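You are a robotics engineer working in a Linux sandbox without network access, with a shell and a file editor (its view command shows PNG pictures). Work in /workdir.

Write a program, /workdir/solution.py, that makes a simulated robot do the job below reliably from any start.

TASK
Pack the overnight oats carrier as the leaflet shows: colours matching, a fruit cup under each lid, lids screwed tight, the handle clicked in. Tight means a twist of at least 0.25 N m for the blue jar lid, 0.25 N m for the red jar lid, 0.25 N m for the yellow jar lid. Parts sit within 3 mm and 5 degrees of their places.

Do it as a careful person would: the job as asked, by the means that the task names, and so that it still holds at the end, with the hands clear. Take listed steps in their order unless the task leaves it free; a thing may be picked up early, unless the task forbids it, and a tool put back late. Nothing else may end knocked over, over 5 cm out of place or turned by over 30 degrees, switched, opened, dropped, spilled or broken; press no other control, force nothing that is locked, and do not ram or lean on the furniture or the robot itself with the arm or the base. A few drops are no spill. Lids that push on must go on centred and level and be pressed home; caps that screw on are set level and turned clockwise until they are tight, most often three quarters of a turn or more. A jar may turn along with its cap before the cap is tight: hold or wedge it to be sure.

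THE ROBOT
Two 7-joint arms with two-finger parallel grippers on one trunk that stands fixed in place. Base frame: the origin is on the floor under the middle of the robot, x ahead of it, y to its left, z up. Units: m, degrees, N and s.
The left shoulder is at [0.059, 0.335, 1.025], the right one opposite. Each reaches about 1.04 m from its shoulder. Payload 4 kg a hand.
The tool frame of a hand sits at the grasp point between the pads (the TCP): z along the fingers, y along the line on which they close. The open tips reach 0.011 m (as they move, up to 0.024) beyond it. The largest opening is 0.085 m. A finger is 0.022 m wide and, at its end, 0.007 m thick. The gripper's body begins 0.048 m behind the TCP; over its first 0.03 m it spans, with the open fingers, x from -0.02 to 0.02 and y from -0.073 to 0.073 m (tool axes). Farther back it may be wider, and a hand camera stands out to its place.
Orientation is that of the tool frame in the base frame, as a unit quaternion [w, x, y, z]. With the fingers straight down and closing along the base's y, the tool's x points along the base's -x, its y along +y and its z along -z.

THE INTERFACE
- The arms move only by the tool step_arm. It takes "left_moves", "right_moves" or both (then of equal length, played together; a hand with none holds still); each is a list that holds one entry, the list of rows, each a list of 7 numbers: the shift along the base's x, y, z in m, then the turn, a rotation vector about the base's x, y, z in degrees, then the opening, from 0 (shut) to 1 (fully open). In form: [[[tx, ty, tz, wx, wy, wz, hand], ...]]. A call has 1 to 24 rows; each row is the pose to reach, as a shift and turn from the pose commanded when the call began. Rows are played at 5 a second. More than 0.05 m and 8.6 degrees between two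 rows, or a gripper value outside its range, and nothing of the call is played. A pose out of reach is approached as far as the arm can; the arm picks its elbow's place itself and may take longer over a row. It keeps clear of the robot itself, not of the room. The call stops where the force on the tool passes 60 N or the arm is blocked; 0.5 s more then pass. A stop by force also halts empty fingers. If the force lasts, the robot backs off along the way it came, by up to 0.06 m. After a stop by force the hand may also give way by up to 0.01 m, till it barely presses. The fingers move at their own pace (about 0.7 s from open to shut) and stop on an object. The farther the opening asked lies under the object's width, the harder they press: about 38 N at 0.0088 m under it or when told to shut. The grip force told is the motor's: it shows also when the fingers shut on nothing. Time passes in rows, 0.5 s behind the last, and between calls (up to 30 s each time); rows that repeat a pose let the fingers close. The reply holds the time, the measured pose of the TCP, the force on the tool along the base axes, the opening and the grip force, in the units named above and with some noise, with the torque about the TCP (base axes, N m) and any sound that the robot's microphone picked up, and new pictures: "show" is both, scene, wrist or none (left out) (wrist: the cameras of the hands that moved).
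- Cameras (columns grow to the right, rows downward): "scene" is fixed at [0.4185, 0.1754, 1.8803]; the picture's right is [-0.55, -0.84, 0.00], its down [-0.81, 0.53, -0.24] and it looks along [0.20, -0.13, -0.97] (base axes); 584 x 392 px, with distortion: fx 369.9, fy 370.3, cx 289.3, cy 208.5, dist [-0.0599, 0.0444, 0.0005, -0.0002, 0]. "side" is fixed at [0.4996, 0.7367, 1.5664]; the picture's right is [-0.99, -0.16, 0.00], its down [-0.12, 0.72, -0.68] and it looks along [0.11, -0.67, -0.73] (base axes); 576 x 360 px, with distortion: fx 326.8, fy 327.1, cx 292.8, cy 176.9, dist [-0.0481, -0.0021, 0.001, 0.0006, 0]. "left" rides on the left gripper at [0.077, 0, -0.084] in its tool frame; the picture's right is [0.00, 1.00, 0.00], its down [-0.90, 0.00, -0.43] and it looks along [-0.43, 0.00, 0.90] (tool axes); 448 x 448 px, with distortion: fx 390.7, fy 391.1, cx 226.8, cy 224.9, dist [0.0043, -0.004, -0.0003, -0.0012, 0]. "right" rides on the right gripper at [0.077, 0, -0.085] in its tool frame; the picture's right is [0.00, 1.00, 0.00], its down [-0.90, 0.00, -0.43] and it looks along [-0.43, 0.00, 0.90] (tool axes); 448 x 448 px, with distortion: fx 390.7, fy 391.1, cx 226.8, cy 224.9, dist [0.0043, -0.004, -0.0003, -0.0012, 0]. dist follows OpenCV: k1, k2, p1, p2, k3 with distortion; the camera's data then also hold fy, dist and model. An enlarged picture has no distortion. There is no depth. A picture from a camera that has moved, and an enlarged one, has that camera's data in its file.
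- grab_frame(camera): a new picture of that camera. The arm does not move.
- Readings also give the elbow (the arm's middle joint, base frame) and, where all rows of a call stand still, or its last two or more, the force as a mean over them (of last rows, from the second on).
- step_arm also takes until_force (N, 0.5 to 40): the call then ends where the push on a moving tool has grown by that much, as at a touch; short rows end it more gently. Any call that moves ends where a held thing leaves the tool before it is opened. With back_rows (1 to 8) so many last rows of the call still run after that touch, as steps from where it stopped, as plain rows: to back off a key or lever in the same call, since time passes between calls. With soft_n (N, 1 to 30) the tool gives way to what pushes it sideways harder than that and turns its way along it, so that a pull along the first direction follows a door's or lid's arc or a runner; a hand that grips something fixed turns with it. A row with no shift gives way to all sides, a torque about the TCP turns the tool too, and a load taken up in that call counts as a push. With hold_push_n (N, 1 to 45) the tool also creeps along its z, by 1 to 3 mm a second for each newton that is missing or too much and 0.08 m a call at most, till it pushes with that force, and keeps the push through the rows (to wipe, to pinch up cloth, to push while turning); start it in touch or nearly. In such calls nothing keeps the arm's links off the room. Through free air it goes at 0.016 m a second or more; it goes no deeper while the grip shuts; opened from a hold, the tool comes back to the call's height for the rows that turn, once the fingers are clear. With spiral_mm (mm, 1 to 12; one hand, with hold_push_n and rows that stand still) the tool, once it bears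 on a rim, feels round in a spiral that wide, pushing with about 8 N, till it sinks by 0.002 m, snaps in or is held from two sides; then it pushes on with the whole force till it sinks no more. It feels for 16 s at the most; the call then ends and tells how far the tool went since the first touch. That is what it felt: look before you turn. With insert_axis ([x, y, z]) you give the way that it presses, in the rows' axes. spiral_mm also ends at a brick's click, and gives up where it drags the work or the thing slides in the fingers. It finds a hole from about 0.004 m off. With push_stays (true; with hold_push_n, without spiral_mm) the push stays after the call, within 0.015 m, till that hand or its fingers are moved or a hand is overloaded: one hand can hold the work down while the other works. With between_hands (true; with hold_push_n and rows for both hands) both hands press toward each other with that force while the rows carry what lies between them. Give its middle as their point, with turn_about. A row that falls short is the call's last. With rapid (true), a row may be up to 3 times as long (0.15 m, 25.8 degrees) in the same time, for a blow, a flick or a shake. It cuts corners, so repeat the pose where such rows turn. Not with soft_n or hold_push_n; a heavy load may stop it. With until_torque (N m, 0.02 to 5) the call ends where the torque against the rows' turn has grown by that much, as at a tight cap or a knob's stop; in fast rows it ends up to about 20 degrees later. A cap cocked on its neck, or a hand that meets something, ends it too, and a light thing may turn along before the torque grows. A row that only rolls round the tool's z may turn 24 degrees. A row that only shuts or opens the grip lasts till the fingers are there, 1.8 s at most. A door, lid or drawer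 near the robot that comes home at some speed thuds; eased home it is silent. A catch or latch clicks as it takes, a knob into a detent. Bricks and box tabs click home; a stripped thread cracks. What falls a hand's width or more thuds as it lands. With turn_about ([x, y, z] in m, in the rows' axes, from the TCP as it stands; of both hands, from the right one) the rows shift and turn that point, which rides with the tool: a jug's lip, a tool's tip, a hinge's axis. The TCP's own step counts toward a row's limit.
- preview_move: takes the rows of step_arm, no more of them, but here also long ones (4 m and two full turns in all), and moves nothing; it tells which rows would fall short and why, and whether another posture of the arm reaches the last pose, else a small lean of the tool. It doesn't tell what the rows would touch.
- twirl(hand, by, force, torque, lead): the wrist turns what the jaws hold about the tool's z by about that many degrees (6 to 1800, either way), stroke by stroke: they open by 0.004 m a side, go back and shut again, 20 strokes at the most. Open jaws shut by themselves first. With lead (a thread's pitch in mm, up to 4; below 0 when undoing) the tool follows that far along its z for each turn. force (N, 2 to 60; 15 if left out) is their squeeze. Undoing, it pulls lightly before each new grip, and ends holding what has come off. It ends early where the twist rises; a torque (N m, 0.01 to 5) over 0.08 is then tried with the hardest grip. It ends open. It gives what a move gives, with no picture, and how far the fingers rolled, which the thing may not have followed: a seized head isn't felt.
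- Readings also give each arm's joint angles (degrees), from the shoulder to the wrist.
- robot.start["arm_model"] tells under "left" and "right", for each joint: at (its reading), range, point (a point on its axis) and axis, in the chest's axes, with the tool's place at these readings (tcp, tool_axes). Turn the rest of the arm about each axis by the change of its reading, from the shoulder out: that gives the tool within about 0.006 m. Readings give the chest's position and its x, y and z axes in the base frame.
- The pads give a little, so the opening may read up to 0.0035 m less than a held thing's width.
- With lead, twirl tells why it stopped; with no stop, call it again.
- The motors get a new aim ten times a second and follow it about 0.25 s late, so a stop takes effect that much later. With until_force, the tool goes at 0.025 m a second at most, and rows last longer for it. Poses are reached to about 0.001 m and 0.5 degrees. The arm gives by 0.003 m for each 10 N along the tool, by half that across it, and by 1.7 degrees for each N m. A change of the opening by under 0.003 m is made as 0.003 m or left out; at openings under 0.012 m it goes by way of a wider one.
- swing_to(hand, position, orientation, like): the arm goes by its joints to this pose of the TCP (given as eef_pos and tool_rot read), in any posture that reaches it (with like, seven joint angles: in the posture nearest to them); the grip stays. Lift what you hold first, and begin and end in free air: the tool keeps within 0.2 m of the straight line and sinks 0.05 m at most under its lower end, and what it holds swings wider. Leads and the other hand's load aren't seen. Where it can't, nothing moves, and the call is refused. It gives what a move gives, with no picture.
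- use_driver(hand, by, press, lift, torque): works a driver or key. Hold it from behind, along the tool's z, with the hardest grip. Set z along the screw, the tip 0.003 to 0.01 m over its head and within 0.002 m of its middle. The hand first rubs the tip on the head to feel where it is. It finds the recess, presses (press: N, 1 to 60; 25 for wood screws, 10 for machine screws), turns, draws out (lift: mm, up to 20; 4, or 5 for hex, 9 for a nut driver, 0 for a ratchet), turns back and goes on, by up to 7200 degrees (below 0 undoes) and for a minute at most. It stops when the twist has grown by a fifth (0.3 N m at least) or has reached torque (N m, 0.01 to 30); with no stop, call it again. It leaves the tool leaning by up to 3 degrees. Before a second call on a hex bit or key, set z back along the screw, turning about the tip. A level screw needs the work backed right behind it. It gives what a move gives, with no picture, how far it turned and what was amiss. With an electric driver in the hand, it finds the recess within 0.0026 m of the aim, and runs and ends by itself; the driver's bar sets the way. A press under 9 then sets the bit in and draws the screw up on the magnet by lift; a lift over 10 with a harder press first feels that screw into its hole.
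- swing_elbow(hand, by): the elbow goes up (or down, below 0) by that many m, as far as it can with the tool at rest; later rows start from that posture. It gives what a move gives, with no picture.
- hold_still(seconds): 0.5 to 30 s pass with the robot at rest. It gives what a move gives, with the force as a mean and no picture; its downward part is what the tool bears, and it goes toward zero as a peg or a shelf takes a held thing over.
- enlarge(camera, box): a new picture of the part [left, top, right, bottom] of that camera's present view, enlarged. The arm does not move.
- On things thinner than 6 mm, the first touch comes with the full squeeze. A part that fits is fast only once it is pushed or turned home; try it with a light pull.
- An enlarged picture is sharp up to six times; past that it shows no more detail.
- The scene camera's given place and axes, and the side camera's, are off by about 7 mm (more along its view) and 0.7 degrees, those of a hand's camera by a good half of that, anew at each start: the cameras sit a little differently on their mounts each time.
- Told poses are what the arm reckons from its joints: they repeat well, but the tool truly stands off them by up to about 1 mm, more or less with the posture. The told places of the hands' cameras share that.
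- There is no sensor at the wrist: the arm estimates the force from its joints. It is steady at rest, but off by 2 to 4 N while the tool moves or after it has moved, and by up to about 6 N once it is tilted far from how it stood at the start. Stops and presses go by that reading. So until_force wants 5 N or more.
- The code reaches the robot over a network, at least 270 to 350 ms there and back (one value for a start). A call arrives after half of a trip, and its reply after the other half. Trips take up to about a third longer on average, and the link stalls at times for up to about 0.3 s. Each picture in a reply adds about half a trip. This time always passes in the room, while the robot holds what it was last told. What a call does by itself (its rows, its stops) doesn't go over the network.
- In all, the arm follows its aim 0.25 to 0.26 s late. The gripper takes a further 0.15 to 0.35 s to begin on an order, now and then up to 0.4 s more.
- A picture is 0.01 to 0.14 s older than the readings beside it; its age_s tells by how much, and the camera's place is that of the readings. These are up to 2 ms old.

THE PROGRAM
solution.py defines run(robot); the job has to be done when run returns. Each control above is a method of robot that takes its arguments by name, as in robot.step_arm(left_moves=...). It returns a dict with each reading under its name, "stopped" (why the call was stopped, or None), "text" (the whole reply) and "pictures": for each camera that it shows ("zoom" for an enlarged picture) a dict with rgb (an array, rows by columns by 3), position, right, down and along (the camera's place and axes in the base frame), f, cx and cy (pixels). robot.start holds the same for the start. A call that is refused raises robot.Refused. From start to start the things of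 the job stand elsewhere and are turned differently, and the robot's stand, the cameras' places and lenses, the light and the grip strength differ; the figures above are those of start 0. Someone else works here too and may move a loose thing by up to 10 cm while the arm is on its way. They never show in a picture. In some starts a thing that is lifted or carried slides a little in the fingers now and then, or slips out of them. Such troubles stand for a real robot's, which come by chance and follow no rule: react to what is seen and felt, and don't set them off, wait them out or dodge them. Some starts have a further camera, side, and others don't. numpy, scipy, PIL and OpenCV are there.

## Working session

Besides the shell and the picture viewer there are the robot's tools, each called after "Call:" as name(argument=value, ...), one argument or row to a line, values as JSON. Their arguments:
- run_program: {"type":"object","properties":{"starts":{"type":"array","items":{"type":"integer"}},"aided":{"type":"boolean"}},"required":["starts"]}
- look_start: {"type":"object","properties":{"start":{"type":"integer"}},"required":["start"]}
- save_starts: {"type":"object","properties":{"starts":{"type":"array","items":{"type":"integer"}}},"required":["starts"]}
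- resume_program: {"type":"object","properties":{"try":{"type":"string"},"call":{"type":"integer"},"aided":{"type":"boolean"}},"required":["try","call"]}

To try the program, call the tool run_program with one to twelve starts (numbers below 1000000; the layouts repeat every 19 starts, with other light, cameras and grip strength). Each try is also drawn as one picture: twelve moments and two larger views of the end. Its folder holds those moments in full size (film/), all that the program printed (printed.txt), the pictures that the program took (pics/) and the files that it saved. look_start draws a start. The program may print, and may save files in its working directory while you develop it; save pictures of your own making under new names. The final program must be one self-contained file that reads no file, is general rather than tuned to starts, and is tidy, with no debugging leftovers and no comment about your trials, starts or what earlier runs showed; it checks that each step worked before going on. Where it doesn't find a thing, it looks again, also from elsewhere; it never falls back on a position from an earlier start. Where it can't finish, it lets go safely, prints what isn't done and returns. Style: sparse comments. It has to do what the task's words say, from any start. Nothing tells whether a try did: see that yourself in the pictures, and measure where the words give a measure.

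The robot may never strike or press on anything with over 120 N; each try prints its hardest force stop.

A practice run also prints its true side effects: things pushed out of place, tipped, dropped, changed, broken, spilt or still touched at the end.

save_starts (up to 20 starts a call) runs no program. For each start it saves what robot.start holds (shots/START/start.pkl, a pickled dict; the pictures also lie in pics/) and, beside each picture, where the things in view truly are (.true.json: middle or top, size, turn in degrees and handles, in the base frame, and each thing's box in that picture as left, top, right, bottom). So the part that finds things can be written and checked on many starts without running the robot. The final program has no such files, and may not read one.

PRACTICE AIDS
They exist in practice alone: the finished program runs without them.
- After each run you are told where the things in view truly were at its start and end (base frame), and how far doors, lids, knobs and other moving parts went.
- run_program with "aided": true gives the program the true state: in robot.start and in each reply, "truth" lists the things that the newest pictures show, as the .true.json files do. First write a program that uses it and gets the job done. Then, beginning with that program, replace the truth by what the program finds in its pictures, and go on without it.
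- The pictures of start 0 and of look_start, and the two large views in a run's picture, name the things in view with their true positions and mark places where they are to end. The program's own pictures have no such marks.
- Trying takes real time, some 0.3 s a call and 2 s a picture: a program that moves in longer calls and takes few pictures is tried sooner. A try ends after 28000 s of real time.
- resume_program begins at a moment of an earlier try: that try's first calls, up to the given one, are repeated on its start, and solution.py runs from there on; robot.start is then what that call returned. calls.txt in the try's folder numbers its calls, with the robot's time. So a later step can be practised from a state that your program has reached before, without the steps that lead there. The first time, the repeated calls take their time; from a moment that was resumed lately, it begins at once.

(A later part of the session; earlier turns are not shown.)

```bash
cd /workdir && cat src/h_pack.py
```

```text
# ---------------------------------------------------------------- packing

TOUCH = 7
HOVER = 0.01
THREAD, STROKE = 540, 290
TIGHT = 0.65


class Packer(Cell):
    """The steps of the job."""

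    def seat(self, part):
        T = self.carrier.pose @ part.seat
        if part.base:
            T[:2, 3] = part.base.pose[:2, 3]
        return T

    def misplaced(self, part, T):
        """How far the part at pose T is from its seat: across, up, and turned."""
        seat = self.seat(part)
        offset = place(inv(seat), T[None, :3, 3])[0]
        turn = min(apart(seat @ turn, T)[1] for turn in part.kind.turns)
        return norm(offset[:2]), offset[2], angle(T[:3, 2], Z) if len(part.kind.turns) > 8 else turn

    def is_socket(self, part, stage):
        """Whether the part has to be lined up with its seat or holder, not just laid down."""
        return stage is None or (part.kind.slender and angle(stage[:3, 2], Z) < 20)

    def gripping(self, arm):
        return arm.gap > max(arm.width - 4.5 * MM, arm.opening * MAX_GAP + 0.8 * MM)

    def check_grip(self, arm):
        if not self.gripping(arm):
            raise Trouble('it is not in the hand')

    def close_on(self, arm, tool, squeeze):
        if arm.follow(np.array([backed(tool, STAND_OFF - 0.01), tool]), 0.005, until_force=TOUCH + 2):
            raise Trouble('the fingers met something')
        arm.grip(arm.width - squeeze)
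        log('gripped', arm.gap / MM, arm.read('finger_force'), arm.read('ft_force'))  #DBG
        self.check_grip(arm)
        if arm.gap > arm.width + 3 * MM:
            raise Trouble('the fingers closed on something else')

    def pick(self, arm, part, turn, grasp):
        kind = part.kind
        part.pose = part.pose @ kind.turns[turn]
        arm.width, grasp = kind.widths[grasp], kind.grasps[grasp]
        self.park(self.other(arm))
        arm.set_gap(arm.width + 2 * FINGER_ROOM)
        self.travel(arm, backed(part.pose @ grasp, STAND_OFF))
        view = arm.snap()
        fit = fit_outline(part.standing, part.pose, [view], self.screens(part), FINE, (1, 1, 0.6, 0.7, 0.7, 1))
        report('pick', part, fit, view)  #DBG
        if fit.share < 0.35:
            raise Trouble('it has moved')
        part.pose = fit.pose
        self.close_on(arm, part.pose @ grasp, kind.squeeze)
        arm.load, arm.hold, arm.held_gap = part, inv(grasp), arm.gap
        rise = kind.depth + HOVER + max(self.bench.top - place(part.pose, kind.hull)[:, 2].min(), 0)
        if arm.line(shifted(arm.aim, rise * Z), 0.01):
            raise Trouble('it could not be lifted')

    def sense_hold(self, arm, views):
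        """Measure how the part sits in the fingers, where it may have slid."""
        self.check_grip(arm)
        part, tool = arm.load, views[0].tool
        others, axes, held = self.screens(part), tool[:3, :3], tool @ arm.hold
        arm.firm = abs(arm.gap - arm.held_gap) < 2 * MM
        if len(views) > 1 or not part.kind.slender:
            reaches, spread = (NEAR, (4, 4, 3, 3, 3, 2)) if len(views) > 1 else (FINE, (0.7, 0.3, 0.7, 0.4, 0.8, 0.4))
            fit = fit_outline(part, held, views, others, reaches, spread, axes)
            for view in views: report('hold', part, fit, view)  #DBG
            if fit.share < 0.62:
                tips = tool @ pose(p=(0, 0, tip_reach(arm.gap) - 0.008))
                slides = (shifted(tips, axes @ [x * MM, 0, 0] - drop * MM * Z) @ pose(rot(Y, turn)) @ inv(tips) @ held
                          for x in (-4, 0, 4) for drop in range(-4, 32, 4) for turn in (0, -9, 9, -18, 18))
                slid = max((fit_outline(part, T, views, others, FINE, np.maximum(spread, (4, 0.5, 4, 1, 8, 1)), axes)
                            for T in slides), key=lambda fit: fit.merit)
                report('slid', part, slid, views[0])  #DBG
                fit = slid if slid.share > max(fit.share + 0.12, 0.55) and slid.found > fit.found else fit
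            log('   hold change', twist_to(arm.hold, inv(tool) @ fit.pose) * np.r_[[1000] * 3, [57.3] * 3], arm.gap / MM)  #DBG
            if fit.share > 0.36:
                arm.hold = inv(tool) @ fit.pose
            else:
                arm.firm = False
        part.pose = tool @ arm.hold

    def sense_seat(self, part, views):
        """Measure the carrier, and bring a view from the other hand into register with the first."""
        if self.track(views[:1]):
            for view in views[1:]:
                fit = fit_outline(self.carrier, self.carrier.pose, [view], self.screens(self.carrier), NEAR,
                                  (2, 2, 1, 0.15, 0.15, 0.3))
                report('register', self.carrier, fit, view)  #DBG
                if fit.share > 0.4:
                    view.move_to(self.carrier.pose @ inv(fit.pose) @ view.pose)
        elif not self.track(views[1:]):
            self.find_carrier()
            raise Trouble('the carrier had moved')
        if part.base:
            jar = part.base
            fit = fit_outline(jar, jar.pose, views, self.screens(jar), FINE[1:], (0.4, 0.4, 0.1, 0.1, 0.1, 1.5))
            report('base', jar, fit, views[0])  #DBG
            if fit.share > 0.5:
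                jar.pose = fit.pose

    def watch(self, arm):
        """A view of the held part from the other hand, across the line of sight of the first."""
        other, part = self.other(arm), arm.load
        size = np.ptp(part.kind.hull, axis=0).max()
        for tilt in (50, 38):
            view = self.look(other, part.pose[:3, 3], tilt, -30 * other.side, 0.16 + 0.65 * size)
            if view:
                return view
        raise Trouble('the other hand cannot see it')

    def line_up(self, arm, stage, height):
        """Hover with the held part over a stage or its seat; gives the tool pose that puts it there."""
        part, views = arm.load, [arm.snap()]
        exact = self.is_socket(part, stage)
        for step in range(7):
            self.sense_hold(arm, views)
            if exact and not arm.firm:
                raise Trouble('it has slid in the fingers')
            tools = (self.seat(part) if stage is None else stage) @ part.kind.turns @ inv(arm.hold)
            costs = effort(arm, tools, arm.width, self.obstacles(part), spare=0)
            if np.isinf(costs.min()):
                raise Trouble('it is not held in a way that fits')
            shift, turn = np.array([apart(shifted(tool, height * Z), views[0].tool) for tool in tools]).T
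            best = np.argmin(costs + np.minimum(turn / 4 + shift * 100, 3))
            log('   align', shift[best] / MM, turn[best])  #DBG
            if step and shift[best] < (1.5 if part.kind.slender else 2) * MM and turn[best] < 2:
                return tools[best]
            watched = exact and part.kind.slender
            hover = shifted(tools[best], (height + 0.035 * (watched and not step or not arm.firm)) * Z)
            if norm((hover - arm.aim)[:2, 3]) > 8 * MM or turn[best] > 6:
                self.travel(arm, shifted(hover, 0.012 * Z))
            if not arm.firm:
                return tools[best]
            arm.line(hover, 0.01)
            earlier, views = views, [arm.snap()]
            part.pose = views[0].tool @ arm.hold
            if watched:
                views.append(self.other(arm).snap() if len(earlier) > 1 else self.watch(arm))
            if stage is None:
                self.sense_seat(part, views)
        raise Trouble('it could not be lined up')

    def put(self, arm, stage):
        """Lower the held part onto a stage, or else into its seat, and let go."""
        part, kind = arm.load, arm.load.kind
        exact = self.is_socket(part, stage)
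        height = HOVER + kind.depth * exact
        for attempt in range(3):
            tool = self.line_up(arm, stage, height)
            path = np.array([shifted(tool, (height - HOVER / 2) * Z), shifted(tool, -1.5 * MM * Z)])
            arm.follow(path, 0.002, until_force=TOUCH)
            left = arm.pose[2, 3] - tool[2, 3]
            log('   descent', part.name, 'left', left / MM, 'xy', (arm.pose - tool)[:2, 3] / MM)  #DBG
            if left > kind.slack and attempt and exact:
                arm.play([arm.aim] * 5, hold_push_n=10, spiral_mm=3, insert_axis=[0, 0, -1])
                left = arm.pose[2, 3] - tool[2, 3]
                log('   spiral', part.name, 'left', left / MM, 'xy', (arm.pose - tool)[:2, 3] / MM)  #DBG
            self.check_grip(arm)
            if left < kind.slack or not exact:
                return self.release(arm)
            arm.line(shifted(arm.aim, (height - left) * Z), 0.01)
        raise Trouble('it does not go in')

    def release(self, arm):
        if arm.load:
            arm.load.pose, arm.load = arm.pose @ arm.hold, None
        arm.grip(arm.width + 2 * FINGER_ROOM)
        arm.line(backed(arm.aim, STAND_OFF))

    def verify(self, part, views=()):
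        """See whether the part sits in its seat; from then on it goes with the carrier."""
        for distance in (None, 0.24, 0.28)[not views:]:
            if distance:
                views = self.study(place(self.seat(part), part.kind.centre[None] / 2)[0], distance)
            if self.track(views):
                fit = fit_outline(part.standing, part.pose, views, self.screens(part), FINE, (1, 1, 2, 0.7, 0.7, 1.5))
                report('verify', part, fit, views[-1])  #DBG
                across, up, turn = self.misplaced(part, fit.pose)
                log('   seated', across / MM, up / MM, turn)  #DBG
                if fit.share > 0.45 and across < 2.6 * MM and -3 * MM < up < part.kind.slack and turn < 4.5:
                    part.packed, part.proud = True, up * part.kind.fastens
                    return self.move_carrier(self.carrier.pose)
        part.packed = False

    def come_over(self, part, point, yaws, width, roll=0, handicaps=(0, 0)):
        """Bring an upright hand over a point of a packed part, with its wrist rolled about as asked."""
        tools = pose(rot(Z, heading(self.carrier.pose[:3, 0]) + yaws) @ DOWN, point + tip_reach(width) * Z)
        costs = np.array([effort(arm, tools, width, self.obstacles(part), spare=0) + handicap
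                          + np.abs(arm.posture(tools)[3] - roll) / 20 for arm, handicap in zip(self.arms, handicaps)])
        if np.isinf(costs.min()):
            raise Trouble('it is out of reach')
        hand, yaw = np.unravel_index(costs.argmin(), costs.shape)
        arm, tool = self.arms[hand], tools[yaw]
        self.park(self.other(arm))
        arm.width = width
        arm.set_gap(width and width + 2 * FINGER_ROOM)
        self.travel(arm, backed(tool, STAND_OFF))
        log('   over', arm.name, np.array(arm.posture(tool)))  #DBG
        return arm, tool

    def centre(self, arm, part, tool):
        """The tool pose, corrected by a look at the packed part below."""
        view, before = arm.snap(), part.middle
        self.track([view])
        fit = fit_outline(part, part.pose, [view], self.screens(part), FINE, (1, 1, 0.3, 0.3, 0.3, 1))
        report('over', part, fit, view)  #DBG
        if fit.share < 0.3:
            raise Trouble('it has moved')
        part.pose = fit.pose
        return shifted(tool, (part.middle - before) * [1, 1, 0])

    def steadying(self, arm, point):
        """The cost and grasp with which the arm best holds the carrier while the other hand turns at point."""
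        kind, tools = self.carrier.kind, self.carrier.pose @ self.carrier.kind.grasps
        swept = Solids([post(80, -20, 60), post(110, 50, 400)]).scaled(MM).at(pose(p=point))
        costs = effort(arm, tools, kind.widths, self.obstacles() + swept, spare=0) + kind.costs
        costs -= 5 * norm(tools[:, :3, 3] - point)
        return (costs.min(), kind.grasps[costs.argmin()]) if np.isfinite(costs.min()) else (20, None)

    def steady(self, arm, grasp):
        kind = self.carrier.kind
        arm.width = kind.widths[0]
        log('   steady', arm.name, grasp[:3, 3] / MM, grasp[:3, 2])  #DBG
        arm.set_gap(arm.width + 2 * FINGER_ROOM)
        self.travel(arm, backed(self.carrier.pose @ grasp, STAND_OFF))
        if not self.track([arm.snap()]):
            raise Trouble('the carrier had moved')
        self.close_on(arm, self.carrier.pose @ grasp, kind.squeeze)

    def screw(self, lid):
        """Turn a lid in long strokes, the last part slowly, till it is felt to be tight."""
        width, point = lid.kind.widths[0], lid.pose[:3, 3] + 0.012 * Z
        costs, grasps = zip(*(self.steadying(self.other(arm), point + 0.02 * Z) for arm in self.arms))
        arm, tool = self.come_over(lid, point, np.arange(0, 360, 5), width, STROKE / 2, costs)
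        helper, grasp = self.other(arm), grasps[self.arms.index(arm)]
        if grasp is not None:
            self.steady(helper, grasp)
        tool = self.centre(arm, lid, tool)
        self.close_on(arm, tool, lid.kind.squeeze)
        stroke, tight = 0, False
        def state():  #DBG
            if DBG['last'].get('truth') is not None: arm.snap(); log('TRUTH', [(t['name'], t['yaw'], t['centre']) for t in DBG['last'].get('truth') or [] if 'carrier' in t['name'] or (t['name'].startswith(lid.name.split()[0]) and 'jar' in t['name'])])  #DBG
        state()  #DBG
        for _ in range(10):
            if stroke > STROKE - 20:
                arm.grip(width + 2 * FINGER_ROOM)
                arm.resync()
                arm.roll(-stroke, 20)
                arm.line(shifted(tool, -2 * MM * Z))
                arm.grip(width - lid.kind.squeeze)
                stroke = 0
            self.check_grip(arm)
            free = min(THREAD - 15 - lid.turned, STROKE - stroke)
            by, step = (free, 18) if free > 10 else (min(48, STROKE - stroke), 2)
            went, stopped = arm.roll(by, step, hold_push_n=8, until_torque=TIGHT)
            stroke, lid.turned = stroke + went, lid.turned + went
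            slipping = lid.turned > THREAD + 20 and arm.read('ft_torque')[2] > TIGHT / 2
            tight = 'torque' in (stopped or '') or slipping
            log('ROLL', round(went, 1), round(lid.turned, 1), 'z', arm.pose[:3, 3] / MM, 'T', arm.read('ft_torque'), bool(stopped), 'j7', arm.read('joint angles')[6])  #DBG
            if stopped or tight:
                break
        state()  #DBG
        self.release(arm)
        if grasp is not None:
            self.release(helper)
        return tight

    def click(self, handle):
        """Press the handle home with the tips of the shut fingers."""
        arm, tool = self.come_over(handle, handle.middle + 0.01 * Z, np.array([0, 180]), 0)
        tool = self.centre(arm, handle, tool)
        if not arm.follow(np.array([backed(tool, 0.01), backed(tool, -0.006)]), 0.005, until_force=TOUCH):
            raise Trouble('the fingers did not meet it')
        log('touched', (arm.pose - tool)[:3, 3] / MM)  #DBG
        for push in (10, 20, 30, 45):
            arm.play([arm.aim] * 10, hold_push_n=push)
            log('pressed', push, (arm.pose - tool)[:3, 3] / MM, list(arm.reading) if push == 10 else '')  #DBG
            if 'click' in arm.reading['text']:
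                break
        heard = 'click' in arm.reading['text']
        arm.line(backed(tool, STAND_OFF))
        return heard

    def fasten(self, part):
        snapshot(self, 'fasten ' + part.name)  #DBG
        felt = self.screw(part) if part.base else self.click(part)
        part.proud = 0
        self.move_carrier(self.carrier.pose)
        self.verify(part)
        log('FASTENED', part.name, felt, part.packed, part.proud / MM)  #DBG
        part.tight = True

    def recover(self, part):
        """After trouble: get empty hands out of the way, and look for a part that has fallen."""
        for arm in self.arms:
            fallen = arm.load and not self.gripping(arm)
            near = arm.pose[:3, 3]
            if fallen or (not arm.load and near[2] < self.bench.top + 0.16):
                self.release(arm)
            if fallen:
                part.pose = None
                self.hunt(near=np.r_[near[:2], self.bench.top + 0.02])

    def pack(self, part):
        """Get a part into its seat, by way of stages and in spite of mishaps."""
        failures, stage = 0, None
        for _ in range(14):
            if failures > 5:
                break
            try:
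                arm = next((arm for arm in self.arms if arm.load), None)
                if arm is None:
                    snapshot(self, 'pack ' + part.name)  #DBG
                    self.inspect(part)
                    arm, turn, grasp, stage = Planner(self, part, 0.3 * failures).first_leg()
                    self.pick(arm, part, turn, grasp)
                elif failures % 2 == 0:
                    stage = Planner(self, part, 0).resting_place(arm)
                self.put(arm, stage)
                if stage is None:
                    self.verify(part, [arm.snap()])
                if part.packed:
                    return
            except Trouble as trouble:
                print(f'{part.name}: {trouble}')
                log('TROUBLE', part.name, str(trouble)[:150])  #DBG
                failures += 1
                self.recover(part)
        raise Trouble(f'the {part.name} could not be packed')

    def survey(self):
        self.hunt(self.set_up())
        self.bench.unseen = Solids([])
        for part in self.known():
            if part.kind.slender and angle(part.pose[:3, 2], Z) < 10:
                part.holder = part.pose
                self.bench.furniture += part.kind.holders.at(part.pose)
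        packs = [part for part in self.known() if part.tint == CYAN]
        for part, T in zip(packs, sorted((part.pose for part in packs), key=lambda T: -T[1, 3])):
            part.pose = T

    def work(self):
        if not resumed(self):  #DBG
            self.survey()
        for part in self.parts:
            if SKIP(part): continue  #DBG
            if not part.packed:
                self.pack(part)
            if part.kind.fastens and not part.tight:
                self.fasten(part)
        for arm in self.arms:
            self.park(arm)
```

```bash
cd /workdir && cat src/e_find.py src/f_cell.py
```

```text
# ---------------------------------------------------------------- calibration and search

LEVEL = (30, 30, 30, 0.3, 0.3, 30)
COMPASS = (rot(Z, np.arange(0, 360, 30)) @ X)[:, :2]


def spot_carrier(carrier, view, parts=()):
    """The best fit of the carrier to three patches in a row: blue, red and yellow."""
    centres = [[patch.mean(0) for patch in view.patches(tint, Solids([]))] for tint in COLOURS.values()]
    fits = []
    for trio in itertools.product(*centres):
        blue, red, yellow = (view.on_level(pixel, view.eye[2] - 1) - view.eye for pixel in trio)
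        drop = 2 * PITCH * MM / norm(blue - yellow)
        if norm((blue + yellow) / 2 - red) < 0.12 * norm(blue - yellow) and 0.15 < drop < 0.7:
            R = rot(Z, heading(blue - yellow) - 90)
            guess = pose(R, view.eye + drop * (blue + yellow) / 2 - R @ np.multiply((POCKET_X, 0, 20), MM))
            packed = sum((part.opaque.at(guess @ part.seat) for part in parts if part.packed), Solids([]))
            fits.append(fit_outline(carrier, guess, [view], packed, np.r_[0.02, COARSE], LEVEL))
    return max((fit for fit in fits if fit.share > 0.5), key=lambda fit: fit.merit, default=None)


def calibrate(arm, carrier, views):
    """Correct the camera's mount so that views of the carrier and of the finger pads agree."""
    for reaches in (np.r_[0.016, COARSE], NEAR, FINE):
        sightings = []
        for view in views:
            pads = fit_outline(pad_outline(view.gap), view.tool, [view], Solids([]), reaches, (8, 8, 8, 0.5, 0.5, 0.5))
            seen = fit_outline(carrier, carrier.pose, [view], Solids([]), reaches, (20, 20, 20, 1, 1, 2))
            for fit, fixed, play in ((pads, view.tool, 0.25), (seen, None, 0.4)):
                if fit.share > 0.5:
                    noise = inv(fit.information) + np.diag(np.r_[[play * MM] * 3, np.radians([0.06] * 3)] ** 2)
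                    sightings.append((view, fit.pose, fixed, np.linalg.cholesky(inv(noise)).T))

        def unpack(x):
            return arm.mount @ nudged(np.eye(4), x[:6] * MM), nudged(carrier.pose, np.r_[x[6:9], 0, 0, x[9]] * MM)

        def residuals(x):
            mount, T = unpack(x)
            return np.concatenate([x / 30] + [
                weight @ twist_to(seen, view.pose @ inv(view.told @ mount) @ (T if fixed is None else fixed))
                for view, seen, fixed, weight in sightings])
        arm.mount, carrier.pose = unpack(least_squares(residuals, np.zeros(10), loss='soft_l1').x)
        for view in views:
            view.recalibrate()
    return sum(fixed is None for _, _, fixed, _ in sightings) >= 3


def guesses(part, view, known, bench):
    """Resting poses of the part that would explain a patch, each with how far its outline is off."""
    explained = sum((thing.solids for thing in known if part.tint in thing.edges[:, TINT]), Solids([]))
    stances = [(rarity, pose(rot(Z, yaw)) @ rest) for rarity, (rest, period) in enumerate(part.kind.rests)
               for yaw in range(0, period, 15)]
    tinted = Outline(part.standing.edges[part.standing.edges[:, TINT] == part.tint], part.opaque)
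    for patch in view.patches(part.tint, explained, part.kind.faint):
        middle = (patch.min(0) + patch.max(0)) / 2
        extents = ((patch - middle) @ COMPASS.T).max(0)
        for rarity, stance in stances:
            centre = stance[:3, :3] @ part.kind.centre
            height = centre[2] - place(stance, part.kind.hull)[:, 2].min()
            spot = view.on_level(middle, bench.top + height)
            if not bench.holds(spot):
                continue
            T = shifted(stance, view.on_level(middle, bench.level(spot) + height) - centre)
            pixels, depth = view.project(view.visible(tinted, T, Solids([]))[:, POINT])
            if len(pixels) > 8:
                drawn = (pixels.min(0) + pixels.max(0)) / 2
                misfit = np.abs(((pixels - drawn) @ COMPASS.T).max(0) - extents).mean() * depth.mean() / view.f
                level = place(T, part.kind.centre[None])[0, 2]
                yield misfit + rarity * MM, shifted(T, view.on_level(middle, level) - view.on_level(drawn, level))


def ranked_guesses(part, views, known, bench):
    found = [guess for view in views for guess in guesses(part, view, known, bench)]
    if part.tint == SLATE:
        # The dark sleeve merges with the leaflet's print, so the strip behind the carrier is tried too.
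        found += [(0, bench.pose @ pose(p=x * MM * X)) for x in (110, 90, 70, 50)]
    return sorted(found, key=lambda guess: guess[0])


def polish(part, fit, views, others):
    """Try neighbouring stances of a fit, and prefer a level one where it does nearly as well."""
    def refit(T, reaches=NEAR, *spread):
        return fit_outline(part.standing, T, views, others, reaches, *spread)
    centre = pose(p=part.kind.centre)
    if part.kind.twin is not None:
        fit = max(fit, refit(fit.pose @ part.kind.twin), key=lambda f: f.merit)
    for axis in (X, Y, -X, -Y):
        if fit.share < 0.7:
            tipped = nudged(fit.pose @ centre, np.r_[0, 0, 0, 0.4 * axis]) @ inv(centre)
            fit = max(fit, refit(tipped), key=lambda f: f.merit)
    axes = np.vstack([fit.pose[:3, :3].T, -fit.pose[:3, :3].T])
    up = axes[axes[:, 2].argmax()]
    if angle(up, Z) < 15:
        level = refit(turned_onto(fit.pose @ centre, up, Z) @ inv(centre), FINE, (30, 30, 30, 0.02, 0.02, 30))
        if level.share > fit.share - 0.06:
            return level
    return fit


def search(part, views, known, bench, tries=14):
    """The best fit of a part to the views, or None."""
    others = sum((thing.opaque.at(thing.pose) for thing in known), Solids([]))
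    taken = sum((thing.solids for thing in known), Solids([]))
    fits, tried = [], []
    for misfit, T in ranked_guesses(part, views, known, bench):
        if len(tried) == tries or misfit > 10 * MM or (len(tried) > 2 and any(fit.share > 0.72 for fit in fits)):
            break
        distances = [apart(T, U) for U in tried]
        if any(shift < 0.008 and turn < 20 for shift, turn in distances) or sum(shift < 0.04 for shift, _ in distances) > 5:
            continue
        tried.append(T)
        T = fit_outline(part.standing, T, views, others, COARSE[:3], (15, 15, 8, 12, 12, 15)).pose
        fits.append(fit_outline(part.standing, T, views, others, NEAR))

    def plausible(fit):
        lowest = place(fit.pose, part.kind.hull)[:, 2].min()
        free = taken.clearance(moved_balls(fit.pose, np.r_[part.kind.centre, 0][None])) > 0
        return fit.share > 0.5 and fit.witnesses >= 2 and free and -0.008 < lowest - bench.table < 0.13
    fits = sorted((fit for fit in fits if fit.share > 0.3), key=lambda fit: -fit.merit)
    fits = [polish(part, fit, views, others) for fit in fits[:1 if fits and fits[0].share > 0.72 else 3]]
    return max(filter(plausible, fits), key=lambda fit: fit.merit, default=None)


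class Bench:
    """The board under the carrier, the table, the leaflet behind and the counter beside."""

    def __init__(self, carrier_pose):
        self.pose = carrier_pose @ pose(p=39 * MM * X)
        self.top, self.table = self.pose[2, 3], self.pose[2, 3] - 15 * MM
        self.furniture = Solids([block((120, 430, 20), (0, 0, -20)), block((500, 800, 20), (200, 0, -35)),
                                 block((60, 300, 200), (285, 0, 150), R=rot(Y, 20)),
                                 block((500, 300, 200), (-460, 890, -20))]).scaled(MM).at(self.pose)
        self.unseen = Solids([block((200, 560, 35), (-10, 0, 35)), block((20, 140, 75), (100, 0, 75)),
                              block((20, 90, 55), (15, -250, 55))]).scaled(MM).at(self.pose)

    @property
    def solids(self):
        return self.furniture + self.unseen

    def local(self, point):
        return place(inv(self.pose), point[None])[0] / MM

    def spot(self, x, y, z=0.0):
        return place(self.pose, np.multiply([(x, y, z)], MM))[0]

    def holds(self, point):
        x, y, _ = self.local(point)
        return -240 < x < (160 if abs(y) < 280 else 230) and abs(y) < 600

    def bears(self, points):
        """Whether the points all lie over the board, or all over the table in front of it."""
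        x, y, _ = place(inv(self.pose), points).T / MM
        return np.abs(y).max() < 420 and (np.abs(x).max() < 115 or -196 < x.min() < x.max() < -123)

    def level(self, point):
        x, y, _ = self.local(point)
        return self.top if abs(x) < 120 and abs(y) < 430 else self.table


# ---------------------------------------------------------------- moving and looking

class Trouble(Exception):
    """A step did not go as expected."""


class Cell:
    """Both arms and all that is known of the things before them."""

    def __init__(self, robot):
        self.arms = [Arm(robot, hand) for hand in HANDS]
        self.carrier, self.parts = Part('carrier', carrier_kind()), kit()
        self.bench = None

    def other(self, arm):
        return self.arms[arm is self.arms[0]]

    def nearer(self, point):
        return sorted(self.arms, key=lambda arm: norm(arm.shoulder - point))

    def known(self, *without):
        return [thing for thing in [self.carrier, *self.parts] if thing.pose is not None and thing not in without]

    def obstacles(self, *without):
        return sum((thing.solids for thing in self.known(*without)), self.bench.solids if self.bench else Solids([]))

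    def screens(self, *without):
        return sum((thing.opaque.at(thing.pose) for thing in self.known(*without)), Solids([]))

    def route(self, arm, start, target, gap, margin=0.018):
        """A free path between two tool poses, or None."""
        balls = gripper_balls(gap)
        if arm.load:
            balls = np.vstack([balls, moved_balls(arm.hold, arm.load.kind.balls + [0, 0, 0, margin / 2])])
        obstacles = self.obstacles(arm.load) + self.other(arm).solids
        ends = obstacles.clearance(moved_balls(np.array([start, target]), balls))
        limit = max(1.1, arm.strain(np.array([start, target])).max() + 0.05)
        for rise, pivot, turn in itertools.product((0, 0.03, 0.06, 0.1, 0.15, 0.2), (0, 0.15, WRIST_TO_TCP), (0, 360, -360)):
            height = min(start[2, 3], target[2, 3]) + rise
            A, B = (shifted(T, Z * max(height - T[2, 3], rise / 4)) for T in (start, target))
            A2, B2 = (shifted(T, unit(arm.shoulder - T[:3, 3]) * [1, 1, 0] * 0.085 * max(arm.strain(T) - 0.95, 0))
                      for T in (A, B))
            legs = blend(start, A2, step=0.01), blend(A2, B2, turn, pivot), blend(B2, target, step=0.01)
            if max(arm.strain(leg).max() for leg in legs) < limit and all(
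                    obstacles.clearance(moved_balls(leg, balls)).min() > min(end - MM, margin)
                    for leg, end in zip(legs, (ends[0], 1, ends[1]))):
                return np.concatenate(legs)
        return None

    def travel(self, arm, target):
        gap = arm.gap if arm.load else max(arm.gap, arm.opening * MAX_GAP)
        for margin, stops in itertools.product((0.018, 0.005), ([arm.aim, target], [arm.aim, arm.rest, target])):
            paths = [self.route(arm, A, B, gap, margin) for A, B in zip(stops, stops[1:])]
            if all(path is not None for path in paths):
                stopped = arm.follow(np.concatenate(paths), 0.03 if arm.load else 0.04)
                if stopped:
                    raise Trouble(f'the {arm.name} arm was stopped: {stopped}')
                return
        raise Trouble('there is no free way')

    def park(self, arm):
        if apart(arm.aim, arm.rest)[0] > 0.02:
            self.travel(arm, arm.rest)
        if arm.read('joint angles')[5] < 0:
            arm.swing_home()

    def look(self, arm, target, tilt, azimuth, distance, unlike=()):
        """A view of target from about the given direction, or None if there is no such place."""
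        turns, rolls = (grid.ravel() for grid in np.meshgrid(np.arange(-180, 180, 20), np.arange(-180, 180, 15)))
        directions = rot(Z, azimuth + turns) @ rot(Y, -tilt) @ -Z
        poses = aim_camera(target, directions, distance, rolls)
        strain = arm.strain(poses)
        cost = np.abs(turns) * tilt / 1500 + strain ** 2 + norm(rotvec(poses[:, :3, :3] @ arm.aim[:3, :3].T)) / 200
        for view in unlike:
            cost += 5 * (angle(directions, target - view.eye) < 0.8 * tilt)
        order = [i for i in np.argsort(cost) if strain[i] < 0.95]
        obstacles, balls = self.obstacles() + self.other(arm).solids, gripper_balls(MAX_GAP)
        free = (poses[i] for i in order if obstacles.clearance(moved_balls(poses[i], balls)) > 0.022)
        for T in itertools.islice(free, 4):
            if self.route(arm, arm.aim, T, MAX_GAP) is not None:
                arm.set_gap(MAX_GAP)
                self.travel(arm, T)
                return arm.snap()
        return None

    def set_up(self):
        """Find the carrier and calibrate both cameras on it."""
        for arm in self.arms:
            arm.swing_home()
        for arm, ahead, aside in itertools.product(self.arms, (0.6, 0.5, 0.7), (0.1, -0.1, 0.3)):
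            self.park(self.other(arm))
            view = self.look(arm, np.array([ahead, aside * arm.side, arm.shoulder[2] - 0.25]), 10, 0, 0.42)
            fit = view and spot_carrier(self.carrier, view)
            if fit:
                break
        else:
            raise Trouble('the carrier was not found')
        self.carrier.pose = turned_onto(fit.pose, fit.pose[:3, 2], Z)
        self.bench = Bench(self.carrier.pose)
        views = []
        for arm in (arm, self.other(arm)):
            self.park(self.other(arm))
            mine = []
            for tilt, azimuth in ((0, 0), (25, -80), (30, 0), (25, 80), (15, 150), (35, -40), (35, 40)):
                view = self.look(arm, self.carrier.middle, tilt, azimuth, 0.33, mine)
                mine += [view] if view else []
                if len(mine) >= 4 and calibrate(arm, self.carrier, mine):
                    break
            else:
                raise Trouble(f'the {arm.name} camera could not be calibrated')
            self.bench = Bench(self.carrier.pose)
            log('mount', arm.name, arm.mount[:3, 3] / MM, rotvec(arm.mount[:3, :3]), self.carrier.pose[:3, 3] / MM)  #DBG
            views += mine + self.sweep(arm, 0)
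        return views

    def sweep(self, arm, variant):
        """Views of the arm's half of the table."""
        self.park(self.other(arm))
        views = []
        for x, y, tilt, azimuth in ((120, 40, 15, 0), (70, 250, 35, 50), (50, 420, 35, 0), (-110, 440, 35, 90),
                                    (-110, 240, 35, -90), (-20, 340, 20, -120)):
            target = self.bench.spot(x - 25 * variant, (y + 30 * variant) * arm.side, 20 + 60 * (y < 100))
            views.append(self.look(arm, target, tilt, (azimuth + 70 * variant) * arm.side, 0.38 - 0.03 * variant))
        return [view for view in views if view]

    def locate(self, parts, views):
        """Search the views for the parts, the most distinct shapes first."""
        for part in parts:
            part.pose = None
        for part in sorted(parts, key=lambda part: part.kind.rank):
            fit = search(part, views, self.known(), self.bench)
            part.pose = fit and fit.pose
            report('locate', part, fit)  #DBG

    def study(self, point, distance=0.26, azimuths=(-50, 50)):
        """Oblique views of a point."""
        views = []
        for arm in self.nearer(point):
            if len(views) < 2 and not arm.load:
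                self.park(self.other(arm))
                for azimuth in azimuths:
                    view = self.look(arm, point, 35, heading(point - arm.shoulder) + azimuth, distance, views)
                    views += [view] if view else []
        return views

    def missing(self):
        return [part for part in self.parts if part.pose is None]

    def hunt(self, views=(), near=None):
        """Look for the missing parts: at promising patches, round a point, then everywhere."""
        for variant in range(4):
            self.locate(self.missing(), views)
            for part in self.missing():
                spots = []
                for _, T in ranked_guesses(part, views, self.known(), self.bench):
                    if part.pose is None and len(spots) < 3 and all(norm(T[:3, 3] - spot) > 0.08 for spot in spots):
                        spots.append(place(T, part.kind.centre[None])[0])
                        self.locate([part], self.study(spots[-1], azimuths=(-80, 0, 80)))
            if not self.missing() or variant == 3:
                return
            if near is not None and variant == 0:
                views = self.study(near, 0.36, (-80, 0, 80))
            else:
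                views = [view for arm in self.arms for view in self.sweep(arm, variant)]

    def inspect(self, part):
        """Measure a loose part from close by, and find again whatever has been moved round it."""
        for attempt in range(3):
            if part.pose is None:
                self.hunt()
            if part.pose is None:
                break
            near = part.middle
            views = self.study(near, azimuths=np.add((-50, 50), 40 * attempt))
            moved = []
            for thing in self.known(self.carrier):
                if not thing.packed and norm(thing.middle - near) < 0.2:
                    others = self.screens(thing)
                    fit = fit_outline(thing.standing, thing.pose, views, others, NEAR, (6, 6, 6, 10, 10, 10))
                    if thing is part and fit.share > 0.3:
                        fit = polish(part, fit, views, others)
                        report('inspect', part, fit, views[-1])  #DBG
                    if thing is part and fit.share > 0.66:
                        part.pose = fit.pose
                    elif thing is part or (fit.due > 40 and fit.share < 0.3):
                        log('moved?', thing.name, fit.share, fit.due)  #DBG
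                        moved.append(thing)
            self.locate(moved, views)
            if not self.missing():
                return
            self.hunt(near=near)
        if part.pose is None:
            raise Trouble('it was not found')

    def track(self, views):
        """Follow the carrier, which slides easily, and what is packed in it; tells whether it was seen."""
        others = self.screens(self.carrier)
        if not views:
            return False
        start = pose(self.carrier.pose[:3, :3], [*self.carrier.pose[:2, 3], self.bench.top])
        for reaches, play in ((FINE, 1.5), (NEAR, 5), (COARSE, 15)):
            fit = fit_outline(self.carrier, start, views, others, reaches, (play, play, 0.5, 0.05, 0.05, play / 2))
            report('track', self.carrier, fit, views[-1])  #DBG
            if fit.share > 0.55 and fit.found > 25:
                self.move_carrier(fit.pose)
                return True
        return False

    def move_carrier(self, T):
        self.carrier.pose = turned_onto(T, T[:3, 2], Z)
        for part in self.parts:
            if part.packed:
                part.pose = shifted(self.carrier.pose @ part.seat, part.proud * Z)

    def find_carrier(self):
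        """Measure the carrier with an empty hand, wherever it has gone."""
        for distance in (0.3, 0.4, 0.45):
            views = self.study(self.carrier.middle, distance)
            if self.track(views):
                return
            for view in views:
                fit = spot_carrier(self.carrier, view, self.parts)
                if fit:
                    self.move_carrier(fit.pose)
                    if self.track(views):
                        return
        raise Trouble('the carrier was not found')
```

```bash
cd /workdir && cat src/g_plan.py src/y_debug.py src/z_run.py build.py ed.py; ls runs | tail -20; nproc
```

```text
# ---------------------------------------------------------------- choosing grasps

STAND_OFF = 0.07
REGRASP = 3.0


def effort(arm, tools, widths, obstacles, spare=1):
    """The cost of bringing the open hand to each tool pose; infinite where that leaves too little to spare."""
    lean = angle(tools[..., :3, 2], -Z)
    strain = np.max([arm.strain(T) for T in (tools, backed(tools, STAND_OFF), shifted(tools, 0.04 * Z))], axis=0)
    room, least = np.where((lean < 78 - 8 * spare) & (strain < 1.08 - 0.08 * spare), 8 * MM, 0), (0.1 + 1.4 * spare) * MM
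    for width, back in itertools.product(np.unique(widths), (0, 0.02, 0.045)):
        left = (room > least) & (widths == width)
        if left.any():
            balls = moved_balls(backed(tools[left], back), gripper_balls(width + 2 * FINGER_ROOM))
            room[left] = np.minimum(room[left], obstacles.clearance(balls, 8 * MM))
    return np.where(room > least, strain ** 2 + (lean / 55) ** 2 + 2 * (1 - room / (8 * MM)) ** 2, np.inf)


def stages(part, bench, obstacles):
    """Poses in which the part may be set down on its way."""
    kind = part.kind
    if part.holder is not None:
        yield from part.holder @ pose(rot(Z, np.arange(0, 360, 360 if len(kind.holders.rows) > 1 else 45)))
    grid = [(x, y) for x in (-70, 0, 60) for y in range(-380, 381, 20)] + [(-160, y) for y in range(-300, 301, 20)]
    spots = np.array([bench.spot(x, y) for x, y in grid])
    things = Solids(obstacles.rows[2:])
    spots = spots[things.clearance(np.c_[spots + 0.02 * Z, np.zeros(len(spots))][:, None], 0.1) > 0.058]
    chosen = []
    for aim in (part.middle, bench.spot(-160, 0), bench.spot(-70, 200), bench.spot(-70, -200)):
        chosen += [spot for spot in sorted(spots, key=lambda spot: norm(spot - aim))
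                   if all(norm(spot - other) > 0.05 for other in chosen)][:1]
    for spot, (rest, period) in itertools.product(chosen, kind.rests[kind.slender:]):
        for yaw in range(0, period, 45):
            T = pose(rot(Z, yaw)) @ rest
            T[:2, 3] = spot[:2] - place(T, kind.centre[None])[0, :2]
            T[2, 3] = bench.level(spot) - place(T, kind.hull)[:, 2].min()
            if bench.bears(place(T, kind.hull)) and things.clearance(moved_balls(T, kind.balls)) > 0.012:
                yield T


class Planner:
    """Finds the cheapest chain of grasps that takes a part to its seat."""

    def __init__(self, cell, part, jitter):
        self.cell, self.part, self.kind = cell, part, part.kind
        self.obstacles = cell.obstacles(part)
        self.costs = self.kind.costs + jitter * np.random.default_rng(int(jitter * 10)).random((2, len(self.kind.costs)))
        self.targets, self.onward = [None], self.table(cell.seat(part)).min(1)[None]

    def table(self, T):
        """The effort of holding the part at pose T, by arm, turn and grasp."""
        tools = T @ self.kind.turns[:, None] @ self.kind.grasps
        return np.array([effort(arm, tools, self.kind.widths, self.obstacles) for arm in self.cell.arms])

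    def add_stages(self):
        self.targets += stages(self.part, self.cell.bench, self.obstacles)
        tables = np.array([self.onward[0]] + [self.table(T).min(1) for T in self.targets[1:]])
        self.values = np.r_[0, np.full(len(tables) - 1, np.inf)]
        for _ in range(4):
            self.onward = tables + self.values[:, None, None]
            self.values[1:] = REGRASP + (tables[1:] + self.onward.min(0) + self.costs).min((1, 2))

    def first_leg(self):
        """The arm, turn and grasp to pick with, and where to put the part (None: its seat)."""
        table = self.table(self.part.pose)
        if (table.min(1) + self.onward[0] + self.costs).min() > REGRASP + 2:
            self.add_stages()
        total = table.min(1) + self.onward + self.costs
        target, arm, grasp = np.unravel_index(total.argmin(), total.shape)
        log('plan', self.part.name, HANDS[arm], 'target', target, 'of', len(self.targets), 'cost', total.min(), 'pick', table[arm, :, grasp].min(), 'g', self.kind.costs[grasp], self.kind.grasps[grasp][:3, 3] / MM, angle(self.kind.grasps[grasp][:3, 2], -Z))  #DBG
        if np.isinf(total.min()):
            raise Trouble('no grasp reaches it')
        return self.cell.arms[arm], table[arm, :, grasp].argmin(), grasp, self.targets[target]

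    def resting_place(self, arm):
        """The best stage for a part that is in the hand."""
        self.add_stages()
        costs = [effort(arm, T @ self.kind.turns @ inv(arm.hold), arm.width, self.obstacles).min() + min(value, 30)
                 for T, value in zip(self.targets[1:], self.values[1:])]
        if np.isinf(min(costs, default=np.inf)):
            raise Trouble('there is no place to set it down')
        return self.targets[1 + np.argmin(costs)]


import sys, time, pickle
RESUME = None
SKIP = lambda part: not ('blue' in part.name or 'spoon' in part.name or 'handle' in part.name)
np.set_printoptions(suppress=True, linewidth=220, precision=2)
DBG = dict(n=0, views=[], truth={}, t0=time.time(), sim=0, last=None)
OUT_FILE = open('out.txt', 'w', buffering=1)
def log(*a):
    print(f"[{DBG['n']} {DBG['sim']:.0f}s {time.time() - DBG['t0']:.0f}]", *[np.round(x, 2) if isinstance(x, (np.ndarray, float)) else x for x in a], file=OUT_FILE)
def trace(arm, control, options, reply):
    DBG['n'] += 1; DBG['sim'] = reply.get('time', DBG['sim']); DBG['last'] = reply
    for t in reply.get('truth') or []:
        k = t['name'] + (('L' if t['centre'][1] > DBG['truth'].get('carry handle', t)['centre'][1] else 'R') if 'ice' in t['name'] else '')
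        DBG['truth'][k] = t
    if control == 'enlarge': DBG['pic'] = reply['pictures']['zoom']
    extra = [l for l in reply.get('text', '').split('\n') if not l.startswith(('left_', 'right_', 'time', 'chest', 'left joints', 'right joints', 'truth'))]
    if control not in ('enlarge', 'swing_to', 'hold_still') and (reply.get('stopped') or extra or set(options) - {'left_moves', 'right_moves'}):
        log('   ', control, arm.name, {k: v for k, v in options.items() if 'moves' not in k}, 'F', arm.read('ft_force'), 'T', arm.read('ft_torque'), 'gap', arm.gap / MM, ' | '.join(extra).replace('; the commanded pose is now the measured one', '').replace('; the commanded pose now lies on the row\'s line, as far along as the tool got', '').replace('the force on the tool changed by as much as was asked', 'touch')[:300])
def keep(view, arm):
    view.index = len(DBG['views'])
    DBG['views'].append(dict(tag='', hand=arm.name, pic={**DBG['pic'], 'rgb': cv2.imencode('.png', DBG['pic']['rgb'])[1].tobytes()}, tool=view.tool, gap=view.gap, mount=arm.mount, call=DBG['n'], fits=[], truth=DBG['last'].get('truth')))
def report(what, part, fit, view=None):
    if not fit: return log(what, part.name, 'NOT FOUND')
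    if view is not None: DBG['views'][view.index]['fits'].append((what, part.name, fit.pose))
    h = part.kind.hull; c = place(fit.pose, ((h.min(0) + h.max(0)) / 2)[None])[0]
    w = part.name.split(); key = {'jar': 'oats', 'pack': 'ice'}.get(w[-1], w[-1]); pre = {'blue': 'blue', 'red': 'rasp', 'yellow': 'banana'}[w[0]] if key == 'cup' else '' if key in ('ice', 'handle', 'carrier') else w[0]
    L = [t for t in DBG['truth'].values() if key in t['name'] and t['name'].startswith(pre)]
    t = min(L, key=lambda t: norm(t['centre'] - c)) if L else None
    log(what, part.name, f'v{view.index}' if view is not None else '', f'share {fit.share:.2f} n {fit.found:.0f} w {fit.witnesses}', (c / MM).round(1), 'tilt', angle(fit.pose[:3, 2], Z).round(1), 'yaw', heading(fit.pose[:3, 0]).round(1), *(('err', ((c - t['centre']) / MM).round(1), t['tilt']) if t else ()))
def snapshot(c, tag):
    import copy
    log('SNAP', tag)
    DBG.setdefault('snaps', {})[DBG['n']] = copy.deepcopy(dict(
        arms=[{k: getattr(a, k) for k in ('opening', 'mount', 'cast', 'width', 'bias', 'aim', 'trust', 'reading') if k != 'reading'} for a in c.arms],
        parts=[{k: getattr(p, k) for k in ('pose', 'packed', 'tight', 'holder', 'proud', 'turned')} for p in [c.carrier] + c.parts],
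        bench=c.bench.pose, n=DBG['n']))
def resumed(c):
    if not RESUME: return False
    for o, d in zip(c.arms + [c.carrier] + c.parts, RESUME['arms'] + RESUME['parts']): o.__dict__.update(d)
    c.bench = Bench(RESUME['bench'] @ pose(p=-39 * MM * X)); c.bench.unseen = Solids([]); DBG['n'] = RESUME['n']
    for p in c.parts:
        if p.holder is not None: c.bench.furniture += p.kind.holders.at(p.holder)
    return True
def dump(robot):
    s = {k: v for k, v in robot.start.items() if k != 'pictures'}
    s['pictures'] = {h: {**robot.start['pictures'][h], 'rgb': np.zeros((448, 448, 0))} for h in HANDS}
    pickle.dump(dict(log=DBG['views'], snaps=DBG.get('snaps'), start=s, truth=robot.start.get('truth')), open('log.pkl', 'wb'))


def run(robot):
    if RESUME: robot.start = {**RESUME['start'], **robot.start, 'pictures': RESUME['start']['pictures']}  #DBG
    trace(None, 'swing_to', {}, robot.start); DBG['n'] = 0  #DBG
    try:
        Packer(robot).work()
    except Exception:
        import traceback; log(traceback.format_exc()[-900:])
    finally:
        dump(robot)
import glob,sys,pickle,base64
final='final' in sys.argv
out=''
for f in sorted(glob.glob('src/*.py')):
    if final and 'debug' in f: continue
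    out+=''.join(l for l in open(f) if not(final and '#DBG' in l))
if 'resume' in sys.argv:
    D=pickle.load(open(f'runs/{sys.argv[2]}/log.pkl','rb')); S=dict(D['snaps'][int(sys.argv[3])],start=D['start'])
    out=out.replace('RESUME = None','import base64; RESUME = pickle.loads(base64.b64decode(%r))'%base64.b64encode(pickle.dumps(S)))
open('solution.py','w').write(out.rstrip()+'\n'); compile(out,'solution.py','exec'); print(len(out.splitlines()),'lines')
def sub(f, old, new, n=1):
    s=open(f).read(); assert s.count(old)>=1, (f, old); open(f,'w').write(s.replace(old,new) if n==0 else s.replace(old,new,n))
def between(f, a, b, new):
    s=open(f).read(); i=s.index(a); j=s.index(b,i); open(f,'w').write(s[:i]+new+s[j:])
A,B,C,D,E,F,G,H,YD,ZR=['src/'+n+'.py' for n in 'a_base b_vision c_arm d_parts e_find f_cell g_plan h_pack y_debug z_run'.split()]
010_start10
011_start0
011_start10
011_start15
011_start6
012_start0
012_start12
012_start6
013_start12
013_start6
014_start1
014_start12
014_start13
014_start18
014_start3
014_start7
015_start12
015_start13
015_start3
015_start9
2
```

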